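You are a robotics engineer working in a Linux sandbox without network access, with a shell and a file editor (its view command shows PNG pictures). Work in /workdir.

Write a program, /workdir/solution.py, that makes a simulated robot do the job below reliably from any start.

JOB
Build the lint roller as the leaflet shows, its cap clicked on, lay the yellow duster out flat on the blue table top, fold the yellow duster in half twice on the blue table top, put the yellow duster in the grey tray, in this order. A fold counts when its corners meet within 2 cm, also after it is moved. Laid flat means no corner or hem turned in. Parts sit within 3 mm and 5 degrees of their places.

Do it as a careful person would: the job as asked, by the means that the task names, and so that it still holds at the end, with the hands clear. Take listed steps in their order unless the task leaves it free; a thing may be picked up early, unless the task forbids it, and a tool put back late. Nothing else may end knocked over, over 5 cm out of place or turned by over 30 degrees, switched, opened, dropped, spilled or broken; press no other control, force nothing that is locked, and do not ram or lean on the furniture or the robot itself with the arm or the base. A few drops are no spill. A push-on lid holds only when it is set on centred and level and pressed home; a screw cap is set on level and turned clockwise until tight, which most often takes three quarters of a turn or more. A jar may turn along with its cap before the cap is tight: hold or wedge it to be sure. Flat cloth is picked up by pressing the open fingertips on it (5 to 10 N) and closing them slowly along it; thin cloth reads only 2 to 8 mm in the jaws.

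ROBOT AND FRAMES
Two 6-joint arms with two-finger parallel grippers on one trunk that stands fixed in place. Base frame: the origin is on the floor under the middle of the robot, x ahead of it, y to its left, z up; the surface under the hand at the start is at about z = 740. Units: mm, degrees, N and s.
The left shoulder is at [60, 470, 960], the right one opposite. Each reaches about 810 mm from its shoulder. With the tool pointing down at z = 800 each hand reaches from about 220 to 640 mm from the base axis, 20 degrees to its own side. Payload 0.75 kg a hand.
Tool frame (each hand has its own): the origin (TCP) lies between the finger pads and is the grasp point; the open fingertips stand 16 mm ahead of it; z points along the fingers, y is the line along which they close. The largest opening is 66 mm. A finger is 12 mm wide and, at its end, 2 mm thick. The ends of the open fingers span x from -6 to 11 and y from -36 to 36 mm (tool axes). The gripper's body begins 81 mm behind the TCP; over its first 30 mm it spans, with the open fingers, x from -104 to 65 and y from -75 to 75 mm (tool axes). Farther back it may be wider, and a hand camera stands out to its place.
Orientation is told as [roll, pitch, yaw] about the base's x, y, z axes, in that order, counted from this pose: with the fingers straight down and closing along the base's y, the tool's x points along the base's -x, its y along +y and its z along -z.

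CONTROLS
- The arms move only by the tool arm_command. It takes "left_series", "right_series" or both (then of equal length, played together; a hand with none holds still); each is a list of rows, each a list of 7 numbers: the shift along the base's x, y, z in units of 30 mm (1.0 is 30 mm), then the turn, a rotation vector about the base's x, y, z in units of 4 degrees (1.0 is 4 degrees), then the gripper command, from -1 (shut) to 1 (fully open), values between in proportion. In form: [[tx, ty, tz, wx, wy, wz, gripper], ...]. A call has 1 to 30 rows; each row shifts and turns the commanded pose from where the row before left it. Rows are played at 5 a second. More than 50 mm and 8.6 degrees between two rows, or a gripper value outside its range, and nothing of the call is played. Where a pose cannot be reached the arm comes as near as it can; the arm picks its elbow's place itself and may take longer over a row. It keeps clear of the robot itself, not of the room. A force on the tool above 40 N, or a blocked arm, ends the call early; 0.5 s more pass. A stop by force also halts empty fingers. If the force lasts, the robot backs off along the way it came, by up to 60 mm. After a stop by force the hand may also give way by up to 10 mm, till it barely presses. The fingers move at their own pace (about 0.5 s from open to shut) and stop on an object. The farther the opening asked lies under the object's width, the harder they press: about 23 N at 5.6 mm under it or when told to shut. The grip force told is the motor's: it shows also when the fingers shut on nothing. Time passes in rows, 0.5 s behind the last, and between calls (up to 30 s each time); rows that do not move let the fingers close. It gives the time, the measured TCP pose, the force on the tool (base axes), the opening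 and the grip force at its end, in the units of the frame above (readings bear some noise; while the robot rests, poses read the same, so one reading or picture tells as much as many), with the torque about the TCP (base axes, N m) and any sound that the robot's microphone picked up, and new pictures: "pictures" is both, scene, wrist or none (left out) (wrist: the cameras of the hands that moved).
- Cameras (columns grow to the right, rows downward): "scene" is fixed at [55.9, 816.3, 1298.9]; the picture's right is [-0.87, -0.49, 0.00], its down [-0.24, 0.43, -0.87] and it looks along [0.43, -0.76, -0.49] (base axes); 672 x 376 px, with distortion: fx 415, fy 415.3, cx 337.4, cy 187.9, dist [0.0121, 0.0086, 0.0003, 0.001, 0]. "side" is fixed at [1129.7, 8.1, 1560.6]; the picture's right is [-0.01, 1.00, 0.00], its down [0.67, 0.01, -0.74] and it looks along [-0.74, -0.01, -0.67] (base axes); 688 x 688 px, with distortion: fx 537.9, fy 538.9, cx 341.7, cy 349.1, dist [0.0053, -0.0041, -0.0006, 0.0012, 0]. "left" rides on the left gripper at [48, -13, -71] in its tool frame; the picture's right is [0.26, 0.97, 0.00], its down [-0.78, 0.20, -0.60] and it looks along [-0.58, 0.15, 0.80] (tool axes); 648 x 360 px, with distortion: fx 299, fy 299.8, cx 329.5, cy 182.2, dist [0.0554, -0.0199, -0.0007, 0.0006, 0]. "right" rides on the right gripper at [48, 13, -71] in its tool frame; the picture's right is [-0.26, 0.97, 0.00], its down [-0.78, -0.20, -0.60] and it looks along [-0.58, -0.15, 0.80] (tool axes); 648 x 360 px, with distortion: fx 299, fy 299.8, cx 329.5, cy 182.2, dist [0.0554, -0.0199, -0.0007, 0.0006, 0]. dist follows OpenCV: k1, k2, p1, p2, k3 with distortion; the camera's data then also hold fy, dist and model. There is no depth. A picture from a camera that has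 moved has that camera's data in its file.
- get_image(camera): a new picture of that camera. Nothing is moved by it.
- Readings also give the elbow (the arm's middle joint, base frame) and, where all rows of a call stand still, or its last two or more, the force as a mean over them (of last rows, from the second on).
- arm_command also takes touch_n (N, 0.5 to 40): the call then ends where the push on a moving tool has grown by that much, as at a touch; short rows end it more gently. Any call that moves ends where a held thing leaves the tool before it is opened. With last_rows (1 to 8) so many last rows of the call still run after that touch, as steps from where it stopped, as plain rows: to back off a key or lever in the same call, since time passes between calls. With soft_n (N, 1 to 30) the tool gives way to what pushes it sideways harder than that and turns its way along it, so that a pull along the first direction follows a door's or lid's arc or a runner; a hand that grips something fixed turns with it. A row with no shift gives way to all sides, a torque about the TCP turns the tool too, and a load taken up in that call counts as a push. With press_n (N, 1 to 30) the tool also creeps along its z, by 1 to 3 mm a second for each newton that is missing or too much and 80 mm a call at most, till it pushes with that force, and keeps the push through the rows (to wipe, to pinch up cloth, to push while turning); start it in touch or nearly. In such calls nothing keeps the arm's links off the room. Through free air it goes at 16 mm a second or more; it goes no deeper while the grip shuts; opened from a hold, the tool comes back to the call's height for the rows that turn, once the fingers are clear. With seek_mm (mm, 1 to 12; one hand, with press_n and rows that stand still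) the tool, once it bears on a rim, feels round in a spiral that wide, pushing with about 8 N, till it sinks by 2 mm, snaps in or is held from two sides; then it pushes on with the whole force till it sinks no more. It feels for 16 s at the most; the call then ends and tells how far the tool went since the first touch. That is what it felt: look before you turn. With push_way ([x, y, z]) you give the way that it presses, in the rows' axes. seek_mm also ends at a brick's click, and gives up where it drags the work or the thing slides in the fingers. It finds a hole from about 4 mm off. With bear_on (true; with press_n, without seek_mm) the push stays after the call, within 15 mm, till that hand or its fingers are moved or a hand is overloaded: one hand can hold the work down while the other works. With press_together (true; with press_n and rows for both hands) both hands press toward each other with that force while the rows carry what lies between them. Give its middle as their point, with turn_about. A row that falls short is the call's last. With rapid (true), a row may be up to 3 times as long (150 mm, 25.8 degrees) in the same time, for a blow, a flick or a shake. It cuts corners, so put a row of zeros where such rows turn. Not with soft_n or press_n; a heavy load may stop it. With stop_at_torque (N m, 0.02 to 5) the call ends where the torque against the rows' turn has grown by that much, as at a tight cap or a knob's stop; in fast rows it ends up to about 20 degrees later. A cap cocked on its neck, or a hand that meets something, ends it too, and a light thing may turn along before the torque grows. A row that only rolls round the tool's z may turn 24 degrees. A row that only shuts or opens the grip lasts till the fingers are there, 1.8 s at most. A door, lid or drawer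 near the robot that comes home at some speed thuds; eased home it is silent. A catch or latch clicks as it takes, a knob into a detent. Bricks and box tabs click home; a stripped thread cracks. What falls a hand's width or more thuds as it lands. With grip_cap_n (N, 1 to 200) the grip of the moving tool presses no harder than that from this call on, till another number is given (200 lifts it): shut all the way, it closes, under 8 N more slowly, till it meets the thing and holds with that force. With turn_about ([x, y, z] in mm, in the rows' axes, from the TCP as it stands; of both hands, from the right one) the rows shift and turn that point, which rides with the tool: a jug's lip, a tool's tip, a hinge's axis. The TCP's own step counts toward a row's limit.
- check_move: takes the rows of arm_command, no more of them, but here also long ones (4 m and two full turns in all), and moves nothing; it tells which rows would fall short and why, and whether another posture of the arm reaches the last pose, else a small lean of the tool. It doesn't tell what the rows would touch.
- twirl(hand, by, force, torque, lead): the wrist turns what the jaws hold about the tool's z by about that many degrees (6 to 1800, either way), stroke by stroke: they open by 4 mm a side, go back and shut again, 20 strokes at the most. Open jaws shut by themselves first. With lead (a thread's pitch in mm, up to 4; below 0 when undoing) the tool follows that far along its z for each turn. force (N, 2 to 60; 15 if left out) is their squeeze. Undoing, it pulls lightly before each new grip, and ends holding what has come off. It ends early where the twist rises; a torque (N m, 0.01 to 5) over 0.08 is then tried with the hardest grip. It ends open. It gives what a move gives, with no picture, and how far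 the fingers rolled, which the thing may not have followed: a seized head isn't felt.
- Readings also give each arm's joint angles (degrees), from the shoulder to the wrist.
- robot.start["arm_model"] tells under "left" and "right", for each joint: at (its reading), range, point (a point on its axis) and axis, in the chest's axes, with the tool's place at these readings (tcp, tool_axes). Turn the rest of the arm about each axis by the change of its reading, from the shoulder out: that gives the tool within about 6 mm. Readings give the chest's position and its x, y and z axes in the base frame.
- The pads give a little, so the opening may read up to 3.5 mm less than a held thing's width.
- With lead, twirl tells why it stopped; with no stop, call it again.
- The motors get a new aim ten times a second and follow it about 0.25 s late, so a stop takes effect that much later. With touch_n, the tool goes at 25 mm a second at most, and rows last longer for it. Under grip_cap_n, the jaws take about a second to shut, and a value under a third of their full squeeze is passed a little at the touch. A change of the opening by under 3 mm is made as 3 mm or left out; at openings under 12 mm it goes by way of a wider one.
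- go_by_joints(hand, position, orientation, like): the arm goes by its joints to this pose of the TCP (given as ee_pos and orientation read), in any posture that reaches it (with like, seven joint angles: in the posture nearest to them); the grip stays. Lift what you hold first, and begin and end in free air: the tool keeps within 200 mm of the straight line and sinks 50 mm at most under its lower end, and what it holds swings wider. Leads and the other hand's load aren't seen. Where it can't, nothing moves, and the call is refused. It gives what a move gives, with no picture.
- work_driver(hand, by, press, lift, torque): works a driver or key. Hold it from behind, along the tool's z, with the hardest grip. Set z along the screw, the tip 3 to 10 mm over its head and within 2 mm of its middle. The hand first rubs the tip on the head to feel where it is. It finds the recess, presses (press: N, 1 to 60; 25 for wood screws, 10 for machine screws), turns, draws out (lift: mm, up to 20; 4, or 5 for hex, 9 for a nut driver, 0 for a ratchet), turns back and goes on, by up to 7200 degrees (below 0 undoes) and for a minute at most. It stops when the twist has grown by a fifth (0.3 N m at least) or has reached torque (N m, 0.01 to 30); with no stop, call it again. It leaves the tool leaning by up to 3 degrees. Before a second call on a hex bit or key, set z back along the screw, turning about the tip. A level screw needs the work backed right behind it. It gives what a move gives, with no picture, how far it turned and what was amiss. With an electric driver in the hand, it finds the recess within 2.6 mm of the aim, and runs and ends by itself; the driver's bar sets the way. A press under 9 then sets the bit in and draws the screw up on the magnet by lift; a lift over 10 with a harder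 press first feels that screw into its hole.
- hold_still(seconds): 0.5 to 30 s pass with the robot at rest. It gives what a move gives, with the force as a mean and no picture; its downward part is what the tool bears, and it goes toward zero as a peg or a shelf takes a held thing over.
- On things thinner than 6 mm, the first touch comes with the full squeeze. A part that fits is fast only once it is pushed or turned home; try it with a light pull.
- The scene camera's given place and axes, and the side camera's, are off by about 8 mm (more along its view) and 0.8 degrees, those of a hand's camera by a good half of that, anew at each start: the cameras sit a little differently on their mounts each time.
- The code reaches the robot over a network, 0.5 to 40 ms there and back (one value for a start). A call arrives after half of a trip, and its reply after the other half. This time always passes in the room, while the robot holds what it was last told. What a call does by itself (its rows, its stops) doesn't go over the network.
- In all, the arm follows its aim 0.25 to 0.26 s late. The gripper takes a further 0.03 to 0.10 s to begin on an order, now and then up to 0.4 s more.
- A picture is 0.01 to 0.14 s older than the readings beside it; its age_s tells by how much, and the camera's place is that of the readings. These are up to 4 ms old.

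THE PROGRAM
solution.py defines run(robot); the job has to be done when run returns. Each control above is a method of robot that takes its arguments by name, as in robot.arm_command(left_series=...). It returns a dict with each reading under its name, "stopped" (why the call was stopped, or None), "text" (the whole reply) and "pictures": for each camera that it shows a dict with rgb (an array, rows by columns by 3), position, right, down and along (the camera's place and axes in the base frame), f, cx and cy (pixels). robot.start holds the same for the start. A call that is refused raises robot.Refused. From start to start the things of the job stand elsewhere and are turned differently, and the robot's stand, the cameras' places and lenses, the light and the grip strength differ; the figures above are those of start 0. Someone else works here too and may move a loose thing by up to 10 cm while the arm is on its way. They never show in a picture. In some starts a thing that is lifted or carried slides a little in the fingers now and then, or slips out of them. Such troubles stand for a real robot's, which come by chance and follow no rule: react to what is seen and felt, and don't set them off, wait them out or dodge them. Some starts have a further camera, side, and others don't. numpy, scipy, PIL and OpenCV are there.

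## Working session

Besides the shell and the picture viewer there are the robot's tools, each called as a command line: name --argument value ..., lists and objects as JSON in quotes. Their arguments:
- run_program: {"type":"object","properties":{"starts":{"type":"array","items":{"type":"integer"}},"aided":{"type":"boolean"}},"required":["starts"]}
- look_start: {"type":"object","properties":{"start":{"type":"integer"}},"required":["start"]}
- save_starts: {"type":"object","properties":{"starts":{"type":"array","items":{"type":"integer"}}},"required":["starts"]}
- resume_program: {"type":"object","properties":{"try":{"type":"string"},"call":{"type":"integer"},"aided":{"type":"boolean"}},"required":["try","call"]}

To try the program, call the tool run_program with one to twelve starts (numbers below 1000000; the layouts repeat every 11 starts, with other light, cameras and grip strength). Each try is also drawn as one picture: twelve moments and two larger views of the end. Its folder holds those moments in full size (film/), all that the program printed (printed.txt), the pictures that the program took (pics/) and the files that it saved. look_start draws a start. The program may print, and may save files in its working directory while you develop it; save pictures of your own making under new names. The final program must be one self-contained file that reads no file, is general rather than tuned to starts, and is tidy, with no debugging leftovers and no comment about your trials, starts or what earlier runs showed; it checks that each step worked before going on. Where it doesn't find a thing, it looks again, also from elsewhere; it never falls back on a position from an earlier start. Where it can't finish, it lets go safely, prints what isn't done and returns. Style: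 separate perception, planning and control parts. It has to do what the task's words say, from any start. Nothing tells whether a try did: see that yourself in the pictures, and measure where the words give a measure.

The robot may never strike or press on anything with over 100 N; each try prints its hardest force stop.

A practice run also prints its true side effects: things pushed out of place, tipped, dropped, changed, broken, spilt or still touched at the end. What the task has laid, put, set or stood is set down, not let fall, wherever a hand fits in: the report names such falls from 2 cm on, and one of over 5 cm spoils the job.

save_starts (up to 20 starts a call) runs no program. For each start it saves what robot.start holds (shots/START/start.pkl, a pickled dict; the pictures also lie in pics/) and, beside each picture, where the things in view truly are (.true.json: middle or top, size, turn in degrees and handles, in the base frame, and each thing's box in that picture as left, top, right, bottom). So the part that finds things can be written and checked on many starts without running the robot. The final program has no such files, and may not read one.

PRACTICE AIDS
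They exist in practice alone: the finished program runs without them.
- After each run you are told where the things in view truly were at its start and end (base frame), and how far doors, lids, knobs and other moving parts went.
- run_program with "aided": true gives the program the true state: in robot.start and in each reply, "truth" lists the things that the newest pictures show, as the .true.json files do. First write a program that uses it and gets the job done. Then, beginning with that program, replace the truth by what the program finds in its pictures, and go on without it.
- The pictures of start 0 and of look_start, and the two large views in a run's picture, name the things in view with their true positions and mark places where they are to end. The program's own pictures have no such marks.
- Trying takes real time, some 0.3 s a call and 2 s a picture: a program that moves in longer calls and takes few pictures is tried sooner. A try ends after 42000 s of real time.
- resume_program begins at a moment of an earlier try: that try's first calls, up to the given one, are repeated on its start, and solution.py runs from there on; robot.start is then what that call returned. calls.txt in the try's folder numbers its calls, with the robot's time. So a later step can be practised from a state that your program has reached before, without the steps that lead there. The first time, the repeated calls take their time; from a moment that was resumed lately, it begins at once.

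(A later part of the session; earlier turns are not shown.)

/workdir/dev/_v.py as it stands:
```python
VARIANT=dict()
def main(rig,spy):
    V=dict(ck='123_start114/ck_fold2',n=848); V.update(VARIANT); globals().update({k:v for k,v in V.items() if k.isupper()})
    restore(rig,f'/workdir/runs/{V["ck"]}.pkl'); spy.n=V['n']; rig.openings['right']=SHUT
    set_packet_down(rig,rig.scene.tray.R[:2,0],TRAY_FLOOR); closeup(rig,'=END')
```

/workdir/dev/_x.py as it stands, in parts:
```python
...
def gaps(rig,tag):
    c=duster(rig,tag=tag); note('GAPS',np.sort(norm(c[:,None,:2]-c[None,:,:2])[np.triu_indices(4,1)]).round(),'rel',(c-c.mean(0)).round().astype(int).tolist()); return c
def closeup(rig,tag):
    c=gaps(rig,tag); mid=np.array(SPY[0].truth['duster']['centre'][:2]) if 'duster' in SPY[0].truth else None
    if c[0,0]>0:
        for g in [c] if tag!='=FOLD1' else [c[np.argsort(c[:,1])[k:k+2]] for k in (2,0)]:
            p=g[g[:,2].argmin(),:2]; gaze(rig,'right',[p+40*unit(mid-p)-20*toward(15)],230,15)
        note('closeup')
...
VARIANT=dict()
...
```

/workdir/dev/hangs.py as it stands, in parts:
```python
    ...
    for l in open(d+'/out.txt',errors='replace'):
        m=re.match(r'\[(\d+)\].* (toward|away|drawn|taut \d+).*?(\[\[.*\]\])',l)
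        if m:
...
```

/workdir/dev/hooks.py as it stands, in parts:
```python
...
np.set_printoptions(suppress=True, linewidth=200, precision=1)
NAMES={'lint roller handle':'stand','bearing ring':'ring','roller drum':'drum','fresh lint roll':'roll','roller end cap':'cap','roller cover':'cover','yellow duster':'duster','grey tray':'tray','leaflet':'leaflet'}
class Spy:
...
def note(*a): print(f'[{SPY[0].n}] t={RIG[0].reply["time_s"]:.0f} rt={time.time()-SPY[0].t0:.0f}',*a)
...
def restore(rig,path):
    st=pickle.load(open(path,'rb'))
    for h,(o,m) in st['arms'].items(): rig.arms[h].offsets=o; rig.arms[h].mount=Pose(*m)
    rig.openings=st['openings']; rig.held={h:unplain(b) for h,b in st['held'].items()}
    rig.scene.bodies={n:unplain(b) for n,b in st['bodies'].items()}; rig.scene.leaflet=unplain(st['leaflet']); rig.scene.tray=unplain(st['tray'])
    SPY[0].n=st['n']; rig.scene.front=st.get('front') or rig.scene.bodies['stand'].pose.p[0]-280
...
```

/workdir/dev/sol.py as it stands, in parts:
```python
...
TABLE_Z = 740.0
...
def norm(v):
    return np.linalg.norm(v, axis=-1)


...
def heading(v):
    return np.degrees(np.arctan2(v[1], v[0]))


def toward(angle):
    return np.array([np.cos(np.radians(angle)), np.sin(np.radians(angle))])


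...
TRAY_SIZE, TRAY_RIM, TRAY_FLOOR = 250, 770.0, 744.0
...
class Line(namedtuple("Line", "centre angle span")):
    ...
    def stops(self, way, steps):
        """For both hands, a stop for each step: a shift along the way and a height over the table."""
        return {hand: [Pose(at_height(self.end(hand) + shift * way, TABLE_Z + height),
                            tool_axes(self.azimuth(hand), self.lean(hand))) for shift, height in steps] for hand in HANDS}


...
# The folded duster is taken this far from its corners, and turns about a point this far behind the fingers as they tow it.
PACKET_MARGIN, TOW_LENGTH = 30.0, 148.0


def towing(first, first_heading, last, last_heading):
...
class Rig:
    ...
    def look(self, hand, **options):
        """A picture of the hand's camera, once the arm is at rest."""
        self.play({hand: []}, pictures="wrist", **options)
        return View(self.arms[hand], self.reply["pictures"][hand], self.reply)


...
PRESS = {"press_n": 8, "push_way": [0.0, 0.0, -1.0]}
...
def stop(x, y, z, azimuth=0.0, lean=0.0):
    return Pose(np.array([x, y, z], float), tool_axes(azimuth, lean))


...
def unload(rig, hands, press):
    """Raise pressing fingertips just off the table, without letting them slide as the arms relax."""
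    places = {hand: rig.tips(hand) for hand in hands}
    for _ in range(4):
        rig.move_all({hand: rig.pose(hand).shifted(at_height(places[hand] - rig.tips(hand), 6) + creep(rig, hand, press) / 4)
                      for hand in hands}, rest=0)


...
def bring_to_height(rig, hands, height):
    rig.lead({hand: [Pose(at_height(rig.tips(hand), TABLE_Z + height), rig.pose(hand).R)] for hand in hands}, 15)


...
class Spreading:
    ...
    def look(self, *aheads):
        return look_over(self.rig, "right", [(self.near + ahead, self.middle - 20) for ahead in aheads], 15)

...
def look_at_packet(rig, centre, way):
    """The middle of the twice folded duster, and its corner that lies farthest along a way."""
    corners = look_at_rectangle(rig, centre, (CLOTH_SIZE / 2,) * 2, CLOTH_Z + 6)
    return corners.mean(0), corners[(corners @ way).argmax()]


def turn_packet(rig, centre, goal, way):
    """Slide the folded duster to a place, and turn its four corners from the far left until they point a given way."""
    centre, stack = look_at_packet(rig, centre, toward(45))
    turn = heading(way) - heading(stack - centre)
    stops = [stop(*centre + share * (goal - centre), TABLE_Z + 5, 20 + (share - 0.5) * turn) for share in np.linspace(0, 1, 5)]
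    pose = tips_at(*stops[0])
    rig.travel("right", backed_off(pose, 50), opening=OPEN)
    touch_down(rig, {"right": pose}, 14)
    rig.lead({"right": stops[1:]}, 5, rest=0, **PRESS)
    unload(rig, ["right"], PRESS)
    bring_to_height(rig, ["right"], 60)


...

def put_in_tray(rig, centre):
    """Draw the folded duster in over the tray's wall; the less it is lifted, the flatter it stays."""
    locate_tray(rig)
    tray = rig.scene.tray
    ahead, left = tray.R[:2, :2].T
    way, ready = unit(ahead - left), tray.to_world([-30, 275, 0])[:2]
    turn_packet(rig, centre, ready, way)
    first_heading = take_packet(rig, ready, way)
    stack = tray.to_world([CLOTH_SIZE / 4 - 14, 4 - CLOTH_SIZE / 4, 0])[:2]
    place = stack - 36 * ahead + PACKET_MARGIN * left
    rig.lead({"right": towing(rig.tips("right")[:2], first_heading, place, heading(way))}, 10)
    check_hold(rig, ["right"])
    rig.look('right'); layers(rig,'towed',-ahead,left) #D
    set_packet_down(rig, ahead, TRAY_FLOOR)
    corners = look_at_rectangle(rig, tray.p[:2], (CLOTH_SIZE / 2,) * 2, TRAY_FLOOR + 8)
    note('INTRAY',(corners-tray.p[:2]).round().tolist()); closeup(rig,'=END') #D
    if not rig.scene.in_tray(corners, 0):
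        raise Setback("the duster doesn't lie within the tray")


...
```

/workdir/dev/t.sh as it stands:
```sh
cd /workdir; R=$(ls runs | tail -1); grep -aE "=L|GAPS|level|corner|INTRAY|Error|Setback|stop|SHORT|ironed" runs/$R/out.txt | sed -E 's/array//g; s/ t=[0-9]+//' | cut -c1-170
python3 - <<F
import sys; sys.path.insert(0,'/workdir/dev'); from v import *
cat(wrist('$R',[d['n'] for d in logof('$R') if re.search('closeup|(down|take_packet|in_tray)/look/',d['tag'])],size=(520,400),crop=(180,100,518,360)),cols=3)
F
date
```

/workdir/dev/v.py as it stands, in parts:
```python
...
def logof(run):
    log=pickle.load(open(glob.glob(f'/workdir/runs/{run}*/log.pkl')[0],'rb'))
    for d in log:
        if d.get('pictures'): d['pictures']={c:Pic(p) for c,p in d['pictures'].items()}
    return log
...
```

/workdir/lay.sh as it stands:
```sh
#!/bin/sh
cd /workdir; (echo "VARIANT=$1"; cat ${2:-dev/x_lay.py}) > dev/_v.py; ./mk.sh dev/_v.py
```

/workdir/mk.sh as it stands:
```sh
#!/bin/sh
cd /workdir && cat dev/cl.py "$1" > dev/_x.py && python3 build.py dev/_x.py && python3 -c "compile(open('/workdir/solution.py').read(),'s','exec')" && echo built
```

```bash
cd /workdir && sh dev/t.sh
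```

```text
[854] rt=49 =L down w 4.0 [ 430.2 -385.1  750.2] [[1, 27, 32], [12, 10, 2], [1, 25, 9], [0, 28, 28]]
[857] rt=76 =L opened w 43.8 [ 448.4 -384.3  753.4] [[30, 25, 15], [26, 14, -4], [8, 31, -8], [25, 34, -6]]
[864] rt=93 GAPS [14. 17. 20. 21. 24. 33.] rel [[14, 5, 10], [2, 10, -8], [-16, -6, 0], [0, -10, -3]]
[870] rt=143   ironed [([ 443.3, -385.3,  751.1])]
[876] rt=159 GAPS [17. 17. 18. 21. 23. 35.] rel [[18, 3, 1], [1, 8, -1], [-17, -2, 3], [-2, -9, -4]]
[884] rt=194   ironed [([ 443.4, -400.8,  751.7])]
[890] rt=205 GAPS [17. 19. 19. 21. 22. 35.] rel [[17, 3, 1], [1, 9, -1], [-18, -1, 2], [-1, -10, -3]]
[891] rt=205 GAPS [17. 19. 19. 21. 22. 35.] rel [[17, 3, 1], [1, 9, -1], [-18, -1, 2], [-1, -10, -3]]
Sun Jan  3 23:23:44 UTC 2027
```

View /workdir/view/m.png

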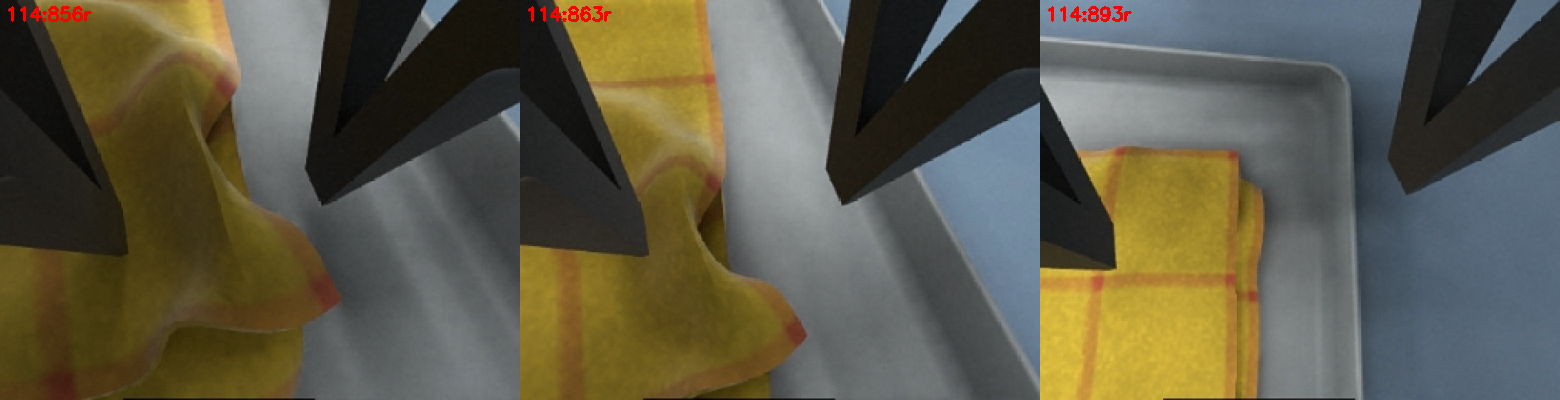

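```bash
cd /workdir && python3 - <<'E'
import sys; sys.path.insert(0,'/workdir/dev'); from v import *
for r in ['120_start73','121_start73','122_start108']:
    last=None; out=[]
    for d in logof(r)[-110:]:
        for t in d.get('truth',[]):
            if t['name']=='grey tray' and t['centre']!=last: last=t['centre']; out.append((d['n'],d['tag'][-25:],last))
    print(r,out)
w=np.array([1,-1])/2**.5; u=np.array([1,1])/2**.5
for r in ['122_start100','122_start107']:
    L=open('runs/'+r+'/out.txt',errors='ignore').read(); L=L[L.find('=FOLD2'):].splitlines()
    for l in L:
        m=re.search(r' (pressed|scooped \S+) \[([^\]]*)\]',l)
        if m:
            tips=np.array([float(x) for x in m[2].split()]); c=np.array(eval(re.search(r'\[\[.*\]\]',l).group()))-tips
            print(r,l.split()[3],tips,np.c_[c[:,:2]@w+(29 if 'pressed' in l else 0),c[:,:2]@u,c[:,2]].round().astype(int).tolist())
        if '=SWEPT' in l: break
E
python3 - <<'E'
import sys; sys.path.insert(0,'/workdir/dev'); from ed import *
sub('j_folding','def put_in_tray(','''def square_up(rig, way):
    """Slide the folded duster along a way into the tray's corner, whose walls push its layers even."""
    tray = rig.scene.tray
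    _, stack = look_at_packet(rig, tray.p[:2], way)
    goal = tray.p[:2] + (TRAY_SIZE / 2 + SQUARING) * 2 ** 0.5 * way
    note('  corner',stack,goal) #D
    first, last = (stop(*place - 100 * way, TRAY_FLOOR + 5, heading(way)) for place in (stack, goal))
    slide(rig, [first, last])


def put_in_tray(''')
sub('j_folding','''    stops = [stop(*centre + share * (goal - centre), TABLE_Z + 5, 20 + (share - 0.5) * turn) for share in np.linspace(0, 1, 5)]
    pose''','''    slide(rig, [stop(*centre + share * (goal - centre), TABLE_Z + 5, 20 + (share - 0.5) * turn) for share in np.linspace(0, 1, 5)])


def slide(rig, stops):
    """Press on the folded duster with both fingertips of the right hand, and lead them through some stops."""
    pose''')
sub('j_folding','''    unload(rig, ["right"], PRESS)
    bring_to_height(rig, ["right"], 60)''','''    rig.look('right',**PRESS); note('  corner slid',rig.tips('right'),stops[-1].p); gaps(rig,'slid') #D
    unload(rig, ["right"], PRESS)
    bring_to_height(rig, ["right"], 60)''')
sub('e_planning','PACKET_MARGIN, TOW_LENGTH = 30.0, 148.0','PACKET_MARGIN, TOW_LENGTH = 30.0, 148.0\n# In the tray, its foremost layer is slid this far against the walls.\nSQUARING = 12.0')
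E
cat > dev/x_t5.py <<'E'
def main(rig,spy):
    V=dict(ck='123_start114/ck_fold2',n=882); V.update(VARIANT); globals().update({k:v for k,v in V.items() if k.isupper()})
    restore(rig,f'/workdir/runs/{V["ck"]}.pkl'); spy.n=V['n']
    square_up(rig,toward(-45)); closeup(rig,'=END')
E
sed -i 's/(down|take_packet|in_tray)/(down|take_packet|in_tray|slide)/' dev/t.sh; ./lay.sh "dict()" dev/x_t5.py
```

```text
120_start73 [(0, '', [390.0, -490.0, 755.0])]
121_start73 [(0, '', [390.0, -490.0, 755.0])]
122_start108 [(1230, '/touch_down/move_all/play', [390.0, -440.0, 755.0])]
122_start100 pressed [ 494.5 -133.3  745. ] [[40, 8, 2], [34, 0, -4], [38, -7, -3], [50, -9, -2]]
122_start100 scooped [ 476.5 -117.3  761.2] [[14, 19, 17], [18, -6, -10], [6, -4, 6], [7, -14, 4]]
122_start107 pressed [ 439.6 -231.8  743.8] [[48, 3, 5], [41, 9, 1], [44, 4, -3], [36, 11, 5]]
122_start107 scooped [ 417.8 -214.2  753.5] [[9, 1, 26], [3, 9, -2], [42, 7, -12], [10, 5, 30]]
built
```

resume_program --try "128_start114" --call 882 --aided true

```text
start 114: the program ran to its end; ended at 1266 s after 22 calls; force stops 0; side effects: none; picture: runs/130_start114/film.png
truly, at the start (base frame, mm): roller drum middle [251.0, 101.0, 784.0], turned -35.0 degrees; bearing ring middle [523.0, 111.0, 746.0], turned -113.0 degrees; fresh lint roll middle [421.0, 366.0, 790.0], turned -69.0 degrees; roller cover middle [262.0, 370.0, 802.0], turned 33.0 degrees; roller end cap middle [434.0, 210.0, 749.0], turned 3.0 degrees; yellow duster middle [494.0, -39.0, 763.0], its own corners [[543.0, 60.0, 745.0], [477.0, -35.0, 741.0], [392.0, -90.0, 742.0], [566.0, -65.0, 742.0]], 18% lying open; blue table top top [560.0, 5.0, 740.0], turned -90.0 degrees; tray top [390.0,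 -340.0, 744.0], turned -90.0 degrees; lint roller handle middle [490.0, 275.0, 849.0], turned -90.0 degrees; leaflet middle [713.0, 274.0, 873.0], turned -107.0 degrees; grey tray middle [390.0, -340.0, 755.0], turned -90.0 degrees
truly, at the end (base frame, mm): roller cover middle [490.0, 273.0, 903.0], turned 132.0 degrees; yellow duster middle [438.0, -375.0, 751.0], its own corners [[510.0, -448.0, 754.0], [509.0, -448.0, 745.0], [505.0, -451.0, 756.0], [502.0, -458.0, 750.0]], 23% lying open; blue table top top [560.0, 5.0, 740.0], turned -90.0 degrees; tray top [390.0, -340.0, 744.0], turned -90.0 degrees; grey tray middle [390.0, -340.0, 755.0], turned -90.0 degrees; lint roller handle middle [490.0, 275.0, 849.0], turned -91.0 degrees
```

```bash
cd /workdir && sh dev/t.sh
```

```text
[887] rt=6 GAPS [ 2. 14. 16. 27. 28. 30.]
[887] rt=6   corner [ 478.  -423.9] [ 531. -475.]
[895] rt=59   corner slid [ 462.8 -398.5  749.6] [ 460.3 -404.3  749. ]
[896] rt=60 GAPS [ 1.  4.  6.  7. 11. 13.] rel [[3, 4, 4], [2, 3, -6], [-1, 0, 4], [-3, -7, -2]]
[902] rt=82 GAPS [ 1.  5.  6.  8. 12. 13.] rel [[4, 3, 3], [2, 3, -6], [-2, 0, 5], [-4, -7, -1]]
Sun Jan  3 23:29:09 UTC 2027
```

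View /workdir/view/m.png

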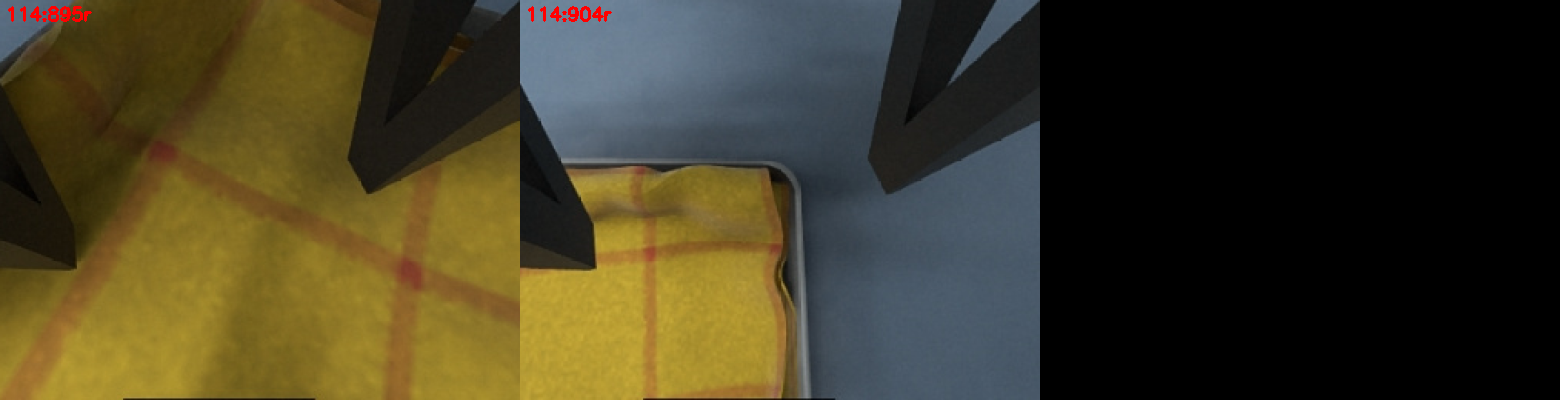

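```bash
cd /workdir && python3 - <<'E'
import glob,re,numpy as np
for r in sorted(glob.glob('runs/0[89]*')+glob.glob('runs/1[01]*')):
    try: T=open(r+'/out.txt',errors='ignore').read()
    except: continue
    if 'scooped' not in T and 'INTRAY' not in T: continue
    out=[]
    T=T[max(T.find('=FOLD2'),0):]
    for l in T.splitlines():
        m=re.search(r'(=FOLD2|pressed|scooped \S+|lifted|over| in |=SWEPT|=END|RECT).*(\[\[\d+, -?\d+, \d+\].*?\]\]) open',l)
        if m:
            c=np.array(eval(m[2]))[:,:2]; out.append(f"{m[1].strip()}:{np.linalg.norm(c[:,None]-c,axis=2).max():.0f}")
    print(r[5:],*out[:14])
E
sed -n '/^def take_packet/,/^STEPS/p' src_bak_118/j_folding.py; sed -n '/^def sweep_off/,/^def take_packet/p' src_bak_118/j_folding.py | tail -n +10; tail -25 src_bak_118/e_planning.py; grep -n "^FLAPS\|^EDGE_OP" src_bak_118/e_planning.py
```

```text
086_start58 =FOLD2:23 RECT:23 scooped 2.0:22 RECT:21 scooped 2.3:22 RECT:22 scooped 2.0:21 RECT:21 scooped 2.0:19
099_start58 =FOLD2:23 RECT:23 RECT:22 scooped 6.6:21 in:23 RECT:30
100_start58 =FOLD2:21 RECT:21 RECT:21 scooped 2.6:29 in:36 RECT:35
101_start58 =FOLD2:18 RECT:18 RECT:17 scooped 3.6:19 in:26 RECT:25
102_start58 RECT:17 pressed:18 scooped 9.2:18
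103_start58 RECT:17 pressed:18 scooped 3.6:18
107_start68 =FOLD2:16 RECT:16 RECT:14 scooped 10.3:18 in:19 RECT:18 =END:18
113_start77 =FOLD2:12 RECT:12 RECT:13 scooped 3.1:21 in:28 RECT:28 =END:28
113_start79 =FOLD2:18 RECT:18 RECT:17 scooped 7.9:17 in:15 RECT:15 =END:15
113_start82 =FOLD2:13 RECT:13 RECT:14 scooped 3.8:15 in:24 RECT:23 =END:23
113_start84 =FOLD2:21 RECT:21 RECT:22 scooped 6.8:22 in:21 RECT:21 =END:21
113_start87 =FOLD2:174 RECT:174 RECT:182 scooped 10.1:182 in:188 RECT:189 =END:189
118_start73 =FOLD2:9 RECT:9 RECT:9 scooped 10.8:16 in:33 RECT:33 =END:33
119_start73 RECT:9 pressed:12 scooped 4.2:14 lifted:14 over:14 over:14 in:14 =SWEPT:11 RECT:11
    rig.move_all({hand: rig.pose(hand).shifted(50 * UP) for hand in HANDS}, 10, rest=0)


def turn_packet(rig, centre, goal, way):
    """Slide the folded duster to a place, and turn it so that its last fold, which faces the robot, faces a given way."""
    corners = look_at_rectangle(rig, centre, (CLOTH_SIZE / 2,) * 2, CLOTH_Z + 6)
    turn = wrap(heading(way) - heading(side_along(corners, toward(180))))
    stops = [stop(*corners.mean(0) + share * (goal - corners.mean(0)), TABLE_Z + 5, 20 + (share - 0.5) * turn)
             for share in np.linspace(0, 1, 5)]
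    pose = tips_at(*stops[0])
    rig.travel("right", backed_off(pose, 50), opening=OPEN)
    touch_down(rig, {"right": pose}, 14)
    rig.lead({"right": stops[1:]}, 5, rest=0, **PRESS)
    rig.look('right',**PRESS) #D
    unload(rig, ["right"], PRESS)
    bring_to_height(rig, ["right"], 60)
    gaps(rig,'packet turned') #D


def put_in_tray(rig, centre):
    """Take the folded duster by its last fold, which holds all its layers, and draw it in over the tray's wall."""
    locate_tray(rig)
    tray = rig.scene.tray
    way = -tray.R[:2, 1]
    ready = tray.p[:2] - 275 * way
    turn_packet(rig, centre, ready, way)
    for _ in range(4):
        corners = look_at_rectangle(rig, ready, (CLOTH_SIZE / 2,) * 2, CLOTH_Z + 6)
        inward = unit(side_along(corners, -way))
        pose = stance_at(rig, "right", corners[np.argsort(corners @ inward)[:2]].mean(0), inward, 4, heading(inward) - 90)
        rig.travel("right", pose.shifted(50 * UP), opening=EDGE_OPENINGS[4])
        touch_down(rig, {"right": pose}, 16)
        level(rig, "right")
        rig.look('right',**FIRM_PRESS) #D
        gather(rig, {"right": scooping(rig.pose("right"), inward, 4)}, FIRM_PRESS)
        rig.look('right'); gaps(rig,f'scooped {rig.width("right")}') #D
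        # A thin grip holds only the outer layer, and would draw it off the others.
        if 5.5 < rig.width("right") < 20:
            break
        release(rig, ["right"])
    else:
        raise Setback("the folded duster can't be picked up")
    # The less the duster is bent on its way, the less its layers shift.
    first, last = rig.tips("right")[:2], tray.p[:2] + (CLOTH_SIZE / 4 - FLAPS[4] + 12) * way
    rig.lead({"right": [stop(*place, TABLE_Z + height, heading(way) + 90) for place, height in (
        (first + 12 * way, 25), (first + 40 * way, 49), (last - 110 * way, 46), (last - 60 * way, 37), (last, 20))]}, 10)
    check_hold(rig, ["right"])
    gaps(rig,'in') #D
    release(rig, ["right"])
    corners = look_at_rectangle(rig, tray.p[:2], (CLOTH_SIZE / 2,) * 2, TRAY_FLOOR + 8)
    note('INTRAY',corners-tray.p[:2]); closeup(rig,'=END') #D
    if not rig.scene.in_tray(corners, 0):
        raise Setback("the duster doesn't lie within the tray")


# ======================================================================================
# The job as a whole
# ======================================================================================

STEPS = ("build the lint roller", "lay the duster out flat", "fold the duster twice", "put the duster in the tray")


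def do_job(rig):
    """Does the job, and yields from time to time how many of its steps stand done."""
    survey(rig)
    checkpoint(rig,'survey') #D
    build_roller(rig)
    for _ in range(20):
        yield 1
        try:
            budget() #D
            locate_tray(rig)
            centre = Spreading(rig).run()
            checkpoint(rig,'flat'); note(centre) #D
            yield 2
            centre = fold(rig, centre, 1)
            checkpoint(rig,'fold1'); note(centre); closeup(rig,'=FOLD1') #D
            centre = turn_strip(rig, centre)
            checkpoint(rig,'turned'); note(centre) #D
            centre = fold(rig, centre, 2)
            checkpoint(rig,'fold2'); note(centre); closeup(rig,'=FOLD2') #D
            yield 3
            put_in_tray(rig, centre)
            yield 4
            return
        except Setback as setback:
            print(f"Spreading the duster anew: {setback}.")
            clear_hands(rig)
    raise Failure("the duster keeps going astray")


def run(robot):
    rig, done = Rig(robot), 0
    try:
        for done in do_job(rig):
            continue
    except (Failure, Setback, robot.Refused) as reason:
        print(f"Giving up: {reason}. Not done: {'; '.join(STEPS[done:])}.")
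    if rig.held[BUILDER] is not None:
        let_go(rig)
    clear_hands(rig)
    lines = [Line(*(a + share * (b - a) for a, b in zip(start, goal))) for share in np.linspace(0, 1, 10)]
    return {hand: [Pose(at_height(line.centre + side * (grips[0] * toward(line.angle) + grips[1] * toward(line.angle + 90)),
                                  TABLE_Z + 3), tool_axes(line.angle - 180, 0)) for line in lines]
            for hand, side in SIDES.items()}


def plan_turn(scene, arms, strip):
    """Where to turn the strip so that it can be folded again, and the hands' stops on the way there; or None."""
    scene, options = copy(scene), []
    for angle, x, y in product(range(168, 193, 6), range(390, 470, 10), range(-115, -10, 10)):
        goal = Line(np.array([x, y]), angle, CLOTH_SIZE)
        cloth = goal.centre + np.array([CLOTH_SIZE / 2 * (a * toward(angle) + b * toward(angle + 90))
                                        for a in (-1, 0, 1) for b in np.linspace(-0.5, 0.5, 7)])
        gap = min(scene.distance(np.insert(cloth, 2, CLOTH_Z, 1)).min(), cloth[:, 0].min() - scene.front + 30)
        options.append((max(20 - gap, 0) ** 2 + norm(goal.centre - [415, -55]) + 2 * abs(angle - 180), goal))
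    best = -np.inf, None
    for _, goal in sorted(options, key=lambda option: option[0])[:20]:
        if can_fold_strip(scene, arms, goal.centre, toward(goal.angle + 180)):
            for grips in ((115, 65), (100, 60)):
                stops = pinwheel(strip, goal, grips)
                best = max(best, (ease_of(scene, arms, stops), (goal.centre, stops)), key=lambda pair: pair[0])
                LAST[0]=max(best[0],-999) #D
                if best[0] > 0:
                    return best[1]
    return best[1]
398:FLAPS = {1: 28.0, 2: 35.0, 4: 44.0}
399:EDGE_OPENINGS = {1: 44.0, 2: 48.0, 4: 58.0}
```

```bash
cd /workdir; ls; wc -l src/*.py; cat src/j_folding.py
```

```text
build.py
dev
lay.sh
mk.sh
pics
runs
shots
solution.py
src
src_bak_020
src_bak_023
src_bak_036
src_bak_049
src_bak_066
src_bak_067
src_bak_073
src_bak_081
src_bak_087
src_bak_095
src_bak_104
src_bak_107
src_bak_110
src_bak_113
src_bak_118
src_bak_121
src_bak_122
src_bak_123
start0
tools_mont.py
view
   243 src/a_geometry.py
   391 src/b_vision.py
   110 src/c_scene.py
   126 src/d_cloth.py
   548 src/e_planning.py
   118 src/f_control.py
    77 src/g_survey.py
   324 src/h_roller.py
   342 src/i_duster.py
   344 src/j_folding.py
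  2623 total


# ======================================================================================
# The job: folding the duster and putting it away
# ======================================================================================

# The way on which a carried edge comes down: how far short of its place, and how high.
LANDING = [(-105, 124), (-69, 104), (-33, 64), (-15, 36), (0, SWEEP_HEIGHT)]
# The outer one of the carried layers is to end this far short of the far edge, since the inner one ends ahead of it.
LAGS = {1: 0, 2: 2}


def look_at_rectangle(rig, centre, size, z=CLOTH_Z):
    """The corners of the duster, which has to lie near a place as a rectangle of a given length and width."""
    aheads = (-130, 0, 130) if size[0] > 200 else (-70, 70)
    cloth = look_over(rig, "right", [centre + [ahead, 0] for ahead in aheads], 15, z)
    corners = cloth.corners()
    errors = np.sort(sides_of(corners))[::-1] - np.repeat(size, 2)
    c=duster(rig,tag=f'RECT {size} sides {sides_of(corners)} faults {np.array(rim_faults(cloth,corners))}'); note('GAPS',np.sort(norm(c[:,None,:2]-c[None,:,:2])[np.triu_indices(4,1)]).round()) #D
    if errors.max() > 22 or errors.min() < -18:
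        raise Setback("the duster doesn't lie as it should")
    return corners


def see_corner(rig, hand, guess, ways, **options):
    """Where a hand's camera shows a corner of the duster whose sides run two given ways."""
    corner = find_corner(rig.look(hand, **options), guess, ways)
    note('  corner',hand,guess,corner) #D
    if corner is None:
        raise Setback("a corner of the duster doesn't show")
    return corner


def stance_at(rig, hand, edge, inward, layers, azimuth, lean=0):
    pose = plan_edge_grip(rig.scene, rig.arms[hand], edge, inward, layers, azimuth, lean)
    if pose is None:
        raise Setback("there is no room to take the duster's edge")
    return pose


def draw_ahead(rig, line, inward):
    """Slide an edge away from the robot's base until the hands can take it. Returns by how much."""
    shift = too_near_by(line) * inward
    if norm(shift) > 8:
        poses = {hand: stance_at(rig, hand, line.end(hand) + DRAW_DEPTH * inward, inward, 1, line.azimuth(hand), line.lean(hand))
                 for hand in HANDS}
        for hand in HANDS:
            rig.travel(hand, backed_off(poses[hand], 42), opening=PINCH_OPENING)
        touch_down(rig, poses)
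        rig.move_all({hand: rig.pose(hand).shifted(at_height(shift + 10 * inward, 0)) for hand in HANDS}, 4, **PRESS)
        rig.move_all({hand: backed_off(rig.pose(hand), 50) for hand in HANDS}, 10)
        park(rig, ["left"])
        duster(rig,tag='drawn ahead') #D
    return shift


def take_corner(rig, hand, corner, line, inward, layers):
    """Take a corner of the edge that runs along a line, with a flap between the fingers.

    Returns the flap's length, or None if that doesn't show, and the corner's distance to the side.
    Only an upright finger gets under all the layers.
    """
    ways = inward, -SIDES[hand] * toward(line.angle)

    def plan():
        return stance_at(rig, hand, corner + MARGINS[layers][hand] * ways[1], inward, layers, line.azimuth(hand))

    rig.travel(hand, backed_off(plan(), 42), opening=EDGE_OPENINGS[layers])
    corner = see_corner(rig, hand, corner, ways)
    touch_down(rig, {hand: plan()}, 10)
    level(rig, hand)
    corner = see_corner(rig, hand, corner, ways, **FIRM_PRESS)
    margin = (rig.tips(hand)[:2] - corner) @ ways[1]
    o0=(np.array(ways) @ (rig.tips(hand)[:2] + EDGE_OPENINGS[layers] / 2 * inward - corner)).round(1); t0=rig.tips(hand); duster(rig,tag=f'pressed {rig.tips(hand)}') #D
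    gather(rig, {hand: scooping(rig.pose(hand), inward, layers)}, FIRM_PRESS)
    t1=rig.tips(hand) #D
    check_hold(rig, [hand])
    # The right hand comes first, and then leans away for both.
    axes = tool_axes(line.azimuth(hand), sum(map(line.lean, HANDS)) * (hand == "right"))
    rig.lead({hand: [Pose(at_height(rig.tips(hand)[:2] - 4 * inward, TABLE_Z + 7), axes)]}, 4)
    red = find_line(rig.look(hand), rig.tips(hand)[:2], inward, np.arange(18, 54, 0.5), CLOTH_Z + 2 * layers)
    tips=rig.tips(hand)[:2]; c=duster(rig,tag=f'shut {rig.tips(hand)}'); note('  =FLAP',hand,o0,'seen',red and round(LINE_SPACING-red),LAST[0],'w',rig.width(hand),'h',round(rig.tips(hand)[2]-740),'moved',(np.array(ways)@(t1-t0)[:2]).round(),'rel',[np.r_[np.array(ways)@(p[:2]-tips),p[2]-rig.tips(hand)[2]].round().tolist() for p in c if norm(p[:2]-tips)<70]) #D
    return None if red is None else LINE_SPACING - red, margin


def take_edge(rig, ends, layers):
    """Take the duster's near edge at both its ends. Returns the line that the hands hold, their flaps and their margins."""
    edge = line_through(ends)
    inward = toward(edge.angle - 90)
    shift = draw_ahead(rig, grip_line(ends, MARGINS[layers]), inward)
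    line = grip_line(ends, MARGINS[layers]).shifted(shift)
    flaps, margins = {}, {}
    flaps["right"], margins["right"] = take_corner(rig, "right", ends["right"] + shift, line, inward, layers)
    # Raising a flap draws the edge's other end along.
    drawn = rig.tips("right")[:2] - line.end("right") - FLAPS[layers] * inward - 8 * toward(line.angle)
    flaps["left"], margins["left"] = take_corner(rig, "left", ends["left"] + shift + drawn, line, inward, layers)
    span = CLOTH_SIZE / layers - sum(margins.values()) - 4 * layers
    return Line(line_between(rig).centre, edge.angle, span), flaps, margins


def see_far_edge(rig, ends):
    """Where the cameras show the ends of the edge that lies ahead of the hands, given roughly; or None."""
    way, across = toward(line_through(ends).angle - 90), toward(line_through(ends).angle)
    seen = {hand: find_corner(rig.look(hand), ends[hand], (-way, -side * across)) for hand, side in SIDES.items()}
    note('  far corner',*ends.values(),'->',*seen.values()) #D
    shifts = [seen[hand] - ends[hand] for hand in HANDS if seen[hand] is not None]
    return {hand: ends[hand] + shifts[0] if seen[hand] is None else seen[hand] for hand in HANDS} if shifts else None


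def land(rig, ends, flaps, margins, span):
    """Bring the carried edge down toward the far edge, whose ends are roughly known. Returns them as seen."""
    seen = None
    for step in LANDING + LANDING[-1:]:
        if rig.tips("left")[2] > TABLE_Z + 85:
            seen = see_far_edge(rig, seen or ends) or seen
        elif seen is None:
            raise Setback("the duster's far edge doesn't show")
        goal = landing_line(seen or ends, flaps, margins, span)
        rig.lead(goal.stops(toward(goal.angle - 90), [step]), 8, rest=0)
    duster(rig,tag=f'landed {rig.tips("left")} {rig.tips("right")} {goal.end("left")} {goal.end("right")}') #D
    check_hold(rig)
    return seen


def lay_on(rig, ends, flaps, margins, span, layers):
    """Land the carried edge until the red line behind the fingers shows that it will meet the far edge. Returns that edge."""
    expected = {hand: LINE_SPACING - flaps[hand] + np.arange(-19, 19.1, 0.5) for hand in HANDS}
    for tolerance in (5, 6.5, 8):
        ends = land(rig, ends, flaps, margins, span)
        way, misses = toward(line_through(ends).angle - 90), []
        for hand in HANDS:
            red = find_line(rig.look(hand), rig.tips(hand)[:2], -way, expected[hand], CLOTH_Z + 4 * layers)
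            note('  =RED',hand,red,LAST[0],'flap',round(flaps[hand],1),'miss',None if red is None else round(LINE_SPACING-red-(ends[hand]-rig.tips(hand)[:2])@way,1),'lat') #D
            if red is not None:
                flaps = {**flaps, hand: LINE_SPACING - red + LAGS[layers]}
            misses.append(flaps[hand] - (ends[hand] - rig.tips(hand)[:2]) @ way)
        if np.abs(misses).max() < tolerance:
            return line_through(ends)
        rig.lead(line_between(rig).stops(way, LANDING[::-1]), 10)
    raise Setback("the duster's edges don't meet")


def iron(rig, stops, way):
    """Stroke the cloth flat along a way: one fingertip of each hand holds it while the other slides off its edge."""
    poses = {hand: tips_at(place.p, heeled(way, 3) @ place.R) for hand, place in stops.items()}
    rig.move_all({hand: pose.shifted(45 * UP) for hand, pose in poses.items()}, rest=3, opening=SHUT)
    touch_down(rig, poses)
    rig.move_all({hand: rig.pose(hand).shifted(at_height(25 * way, 0)) for hand in stops}, 2,
                 rest=0, opening=50, gradually=True, **PRESS)
    note(f'  ironed {[rig.tips(h) for h in stops]}') #D
    unload(rig, stops, PRESS)
    bring_to_height(rig, stops, 60)
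    gaps(rig,'=IRON') #D


def fold(rig, centre, layers):
    """Carry the near edge of the duster over onto its far edge. Returns the middle of the folded duster."""
    corners = look_at_rectangle(rig, centre, (CLOTH_SIZE, CLOTH_SIZE / layers))
    line, flaps, margins = take_edge(rig, end_of(corners, -side_along(corners, toward(0))), layers)
    # The duster is first drawn toward the robot, which brings its far edge within easy reach.
    way = toward(line.angle - 90)
    height, _ = plan_draw_back(rig.scene, rig.arms, line, way)
    back, far = ((x - line.centre[0]) / way[0] for x in (DRAW_BACK, FAR_EDGES[height]))
    rig.lead(line.stops(way, [(0, 45), (-15, 110), (back, height), (far - 205, 122)]), 12)
    check_hold(rig)
    line = line._replace(span=min(line.span, line_between(rig).span + 1))
    ends = {hand: line.end(hand) + (far - 10) * way + side * margins[hand] * toward(line.angle) for hand, side in SIDES.items()}
    checkpoint(rig,f'upright{layers}'); note(line,flaps,margins,ends,height); duster(rig,tag='upright') #D
    edge = lay_on(rig, ends, {hand: (flaps[hand] or FLAPS[layers]) + 4 for hand in HANDS}, margins, line.span, layers)
    way = toward(edge.angle - 90)
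    sweep_off(rig, HANDS, way, 46, 20)
    gaps(rig,'=SWEPT') #D
    for inset in (12, 24):
        stops = edge._replace(span=edge.span - 2 * inset).stops(way, [(-42, 3)])
        iron(rig, {hand: stops[hand][0] for hand in HANDS}, way)
    park(rig)
    return edge.centre - CLOTH_SIZE / 4 * way


def turn_strip(rig, centre):
    """Slide the once folded duster round on the table until it points away from the robot. Returns its middle."""
    corners = look_at_rectangle(rig, centre, (CLOTH_SIZE, CLOTH_SIZE / 2))
    plan = plan_turn(rig.scene, rig.arms, Line(corners.mean(0), heading(side_along(corners, toward(90))), CLOTH_SIZE))
    if plan is None:
        raise Setback("there is no room to turn the duster")
    centre, stops = plan
    note('turn to',centre,round(LAST[0])) #D
    poses = {hand: within_reach(rig.arms[hand], *stops[hand][0]) for hand in HANDS}
    for hand in HANDS:
        rig.travel(hand, backed_off(poses[hand], 42), opening=SHUT)
    touch_down(rig, poses)
    rig.lead({hand: stops[hand][1:] for hand in HANDS}, 6, rest=0, **PRESS)
    duster(rig,tag='turned') #D
    unload(rig, HANDS, PRESS)
    bring_to_height(rig, HANDS, 45)
    park(rig, HANDS[::-1])
    return centre


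def sweep_off(rig, hands, way, opening, length, floor=TABLE_Z):
    """Let go of the standing flaps, and sweep them down over a length along a way."""
    starts = {hand: Pose(at_height(rig.tips(hand), floor + SWEEP_HEIGHT), rig.pose(hand).R) for hand in hands}
    rig.move_all({hand: rig.pose(hand).shifted(at_height(opening / 2 * way, 0)) for hand in hands}, 3,
                 rest=0, opening=opening, gradually=True)
    for ahead in opening / 2 + np.arange(10, length + 1, 10):
        rig.lead({hand: [starts[hand].shifted(at_height(ahead * way, 0))] for hand in hands}, 4, rest=0)
    rig.move_all({hand: rig.pose(hand).shifted(50 * UP) for hand in hands}, 10, rest=0)


def look_at_packet(rig, centre, way):
    """The middle of the twice folded duster, and its corner that lies farthest along a way."""
    corners = look_at_rectangle(rig, centre, (CLOTH_SIZE / 2,) * 2, CLOTH_Z + 6)
    return corners.mean(0), corners[(corners @ way).argmax()]


def turn_packet(rig, centre, goal, way):
    """Slide the folded duster to a place, and turn its four corners from the far left until they point a given way."""
    centre, stack = look_at_packet(rig, centre, toward(45))
    turn = heading(way) - heading(stack - centre)
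    slide(rig, [stop(*centre + share * (goal - centre), TABLE_Z + 5, 20 + (share - 0.5) * turn) for share in np.linspace(0, 1, 5)])


def slide(rig, stops):
    """Press on the folded duster with both fingertips of the right hand, and lead them through some stops."""
    pose = tips_at(*stops[0])
    rig.travel("right", backed_off(pose, 50), opening=OPEN)
    touch_down(rig, {"right": pose}, 14)
    rig.lead({"right": stops[1:]}, 5, rest=0, **PRESS)
    rig.look('right',**PRESS); note('  corner slid',rig.tips('right'),stops[-1].p); gaps(rig,'slid') #D
    unload(rig, ["right"], PRESS)
    bring_to_height(rig, ["right"], 60)


def take_packet(rig, centre, way):
    """Take all layers of the folded duster next to their corners, so that these can't shift. Returns the corners' heading."""
    centre, stack = look_at_packet(rig, centre, way)
    first_heading = heading(stack - centre)
    inward, along = toward(first_heading - 135), toward(first_heading + 135)

    def plan():
        return stance_at(rig, "right", stack + PACKET_MARGIN * along, inward, 4, heading(along))

    rig.travel("right", plan().shifted(at_height(-30 * along, 60)), opening=EDGE_OPENINGS[4])
    stack = see_corner(rig, "right", stack, (inward, along))
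    touch_down(rig, {"right": plan()}, 16)
    level(rig, "right")
    rig.look('right',**FIRM_PRESS); layers(rig,'pressed',inward,along,EDGE_OPENINGS[4]/2) #D
    gather(rig, {"right": scooping(rig.pose("right"), inward, 4)}, FIRM_PRESS)
    rig.look('right'); layers(rig,'scooped',inward,along) #D
    check_hold(rig, ["right"])
    return first_heading


def set_packet_down(rig, way, floor):
    """Pin the layers with the inner fingertip while the outer one lets their flaps go, and stroke these flat along a way."""
    across = toward(heading(way) + 90)
    touch_down(rig, {"right": tips_at(at_height(rig.tips("right"), floor + 3), heeled(way, 8) @ rig.pose("right").R)}, 5)
    place = rig.tips("right")[:2]
    layers(rig,'down',-way,across) #D
    rig.shift("right", at_height(16 * way, 0), pace=2, opening=44, gradually=True, **PRESS)
    rig.look('right',**PRESS); layers(rig,'opened',-way,across,22) #D
    unload(rig, ["right"], PRESS)
    bring_to_height(rig, ["right"], 55)
    rig.look('right'); gaps(rig,'=SWEPT') #D
    for aside in (0, -16):
        iron(rig, {"right": stop(*place - 12 * way + aside * across, floor + 5, heading(across))}, way)


def square_up(rig, way):
    """Slide the folded duster along a way into the tray's corner, whose walls push its layers even."""
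    tray = rig.scene.tray
    _, stack = look_at_packet(rig, tray.p[:2], way)
    goal = tray.p[:2] + (TRAY_SIZE / 2 + SQUARING) * 2 ** 0.5 * way
    note('  corner',stack,goal) #D
    first, last = (stop(*place - 100 * way, TRAY_FLOOR + 5, heading(way)) for place in (stack, goal))
    slide(rig, [first, last])


def put_in_tray(rig, centre):
    """Draw the folded duster in over the tray's wall; the less it is lifted, the flatter it stays."""
    locate_tray(rig)
    tray = rig.scene.tray
    ahead, left = tray.R[:2, :2].T
    way, ready = unit(ahead - left), tray.to_world([-30, 275, 0])[:2]
    turn_packet(rig, centre, ready, way)
    first_heading = take_packet(rig, ready, way)
    stack = tray.to_world([CLOTH_SIZE / 4 - 14, 4 - CLOTH_SIZE / 4, 0])[:2]
    place = stack - 36 * ahead + PACKET_MARGIN * left
    rig.lead({"right": towing(rig.tips("right")[:2], first_heading, place, heading(way))}, 10)
    check_hold(rig, ["right"])
    rig.look('right'); layers(rig,'towed',-ahead,left) #D
    set_packet_down(rig, ahead, TRAY_FLOOR)
    corners = look_at_rectangle(rig, tray.p[:2], (CLOTH_SIZE / 2,) * 2, TRAY_FLOOR + 8)
    note('INTRAY',(corners-tray.p[:2]).round().tolist()); closeup(rig,'=END') #D
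    if not rig.scene.in_tray(corners, 0):
        raise Setback("the duster doesn't lie within the tray")


# ======================================================================================
# The job as a whole
# ======================================================================================

STEPS = ("build the lint roller", "lay the duster out flat", "fold the duster twice", "put the duster in the tray")


def do_job(rig):
    """Does the job, and yields from time to time how many of its steps stand done."""
    survey(rig)
    checkpoint(rig,'survey') #D
    build_roller(rig)
    for _ in range(20):
        yield 1
        try:
            budget() #D
            locate_tray(rig)
            centre = Spreading(rig).run()
            checkpoint(rig,'flat'); note(centre) #D
            yield 2
            centre = fold(rig, centre, 1)
            checkpoint(rig,'fold1'); note(centre); closeup(rig,'=FOLD1') #D
            centre = turn_strip(rig, centre)
            checkpoint(rig,'turned'); note(centre) #D
            centre = fold(rig, centre, 2)
            checkpoint(rig,'fold2'); note(centre); closeup(rig,'=FOLD2') #D
            yield 3
            put_in_tray(rig, centre)
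            yield 4
            return
        except Setback as setback:
            print(f"Spreading the duster anew: {setback}.")
            clear_hands(rig)
    raise Failure("the duster keeps going astray")


def run(robot):
    rig, done = Rig(robot), 0
    try:
        for done in do_job(rig):
            continue
    except (Failure, Setback, robot.Refused) as reason:
        print(f"Giving up: {reason}. Not done: {'; '.join(STEPS[done:])}.")
    if rig.held[BUILDER] is not None:
        let_go(rig)
    clear_hands(rig)
```

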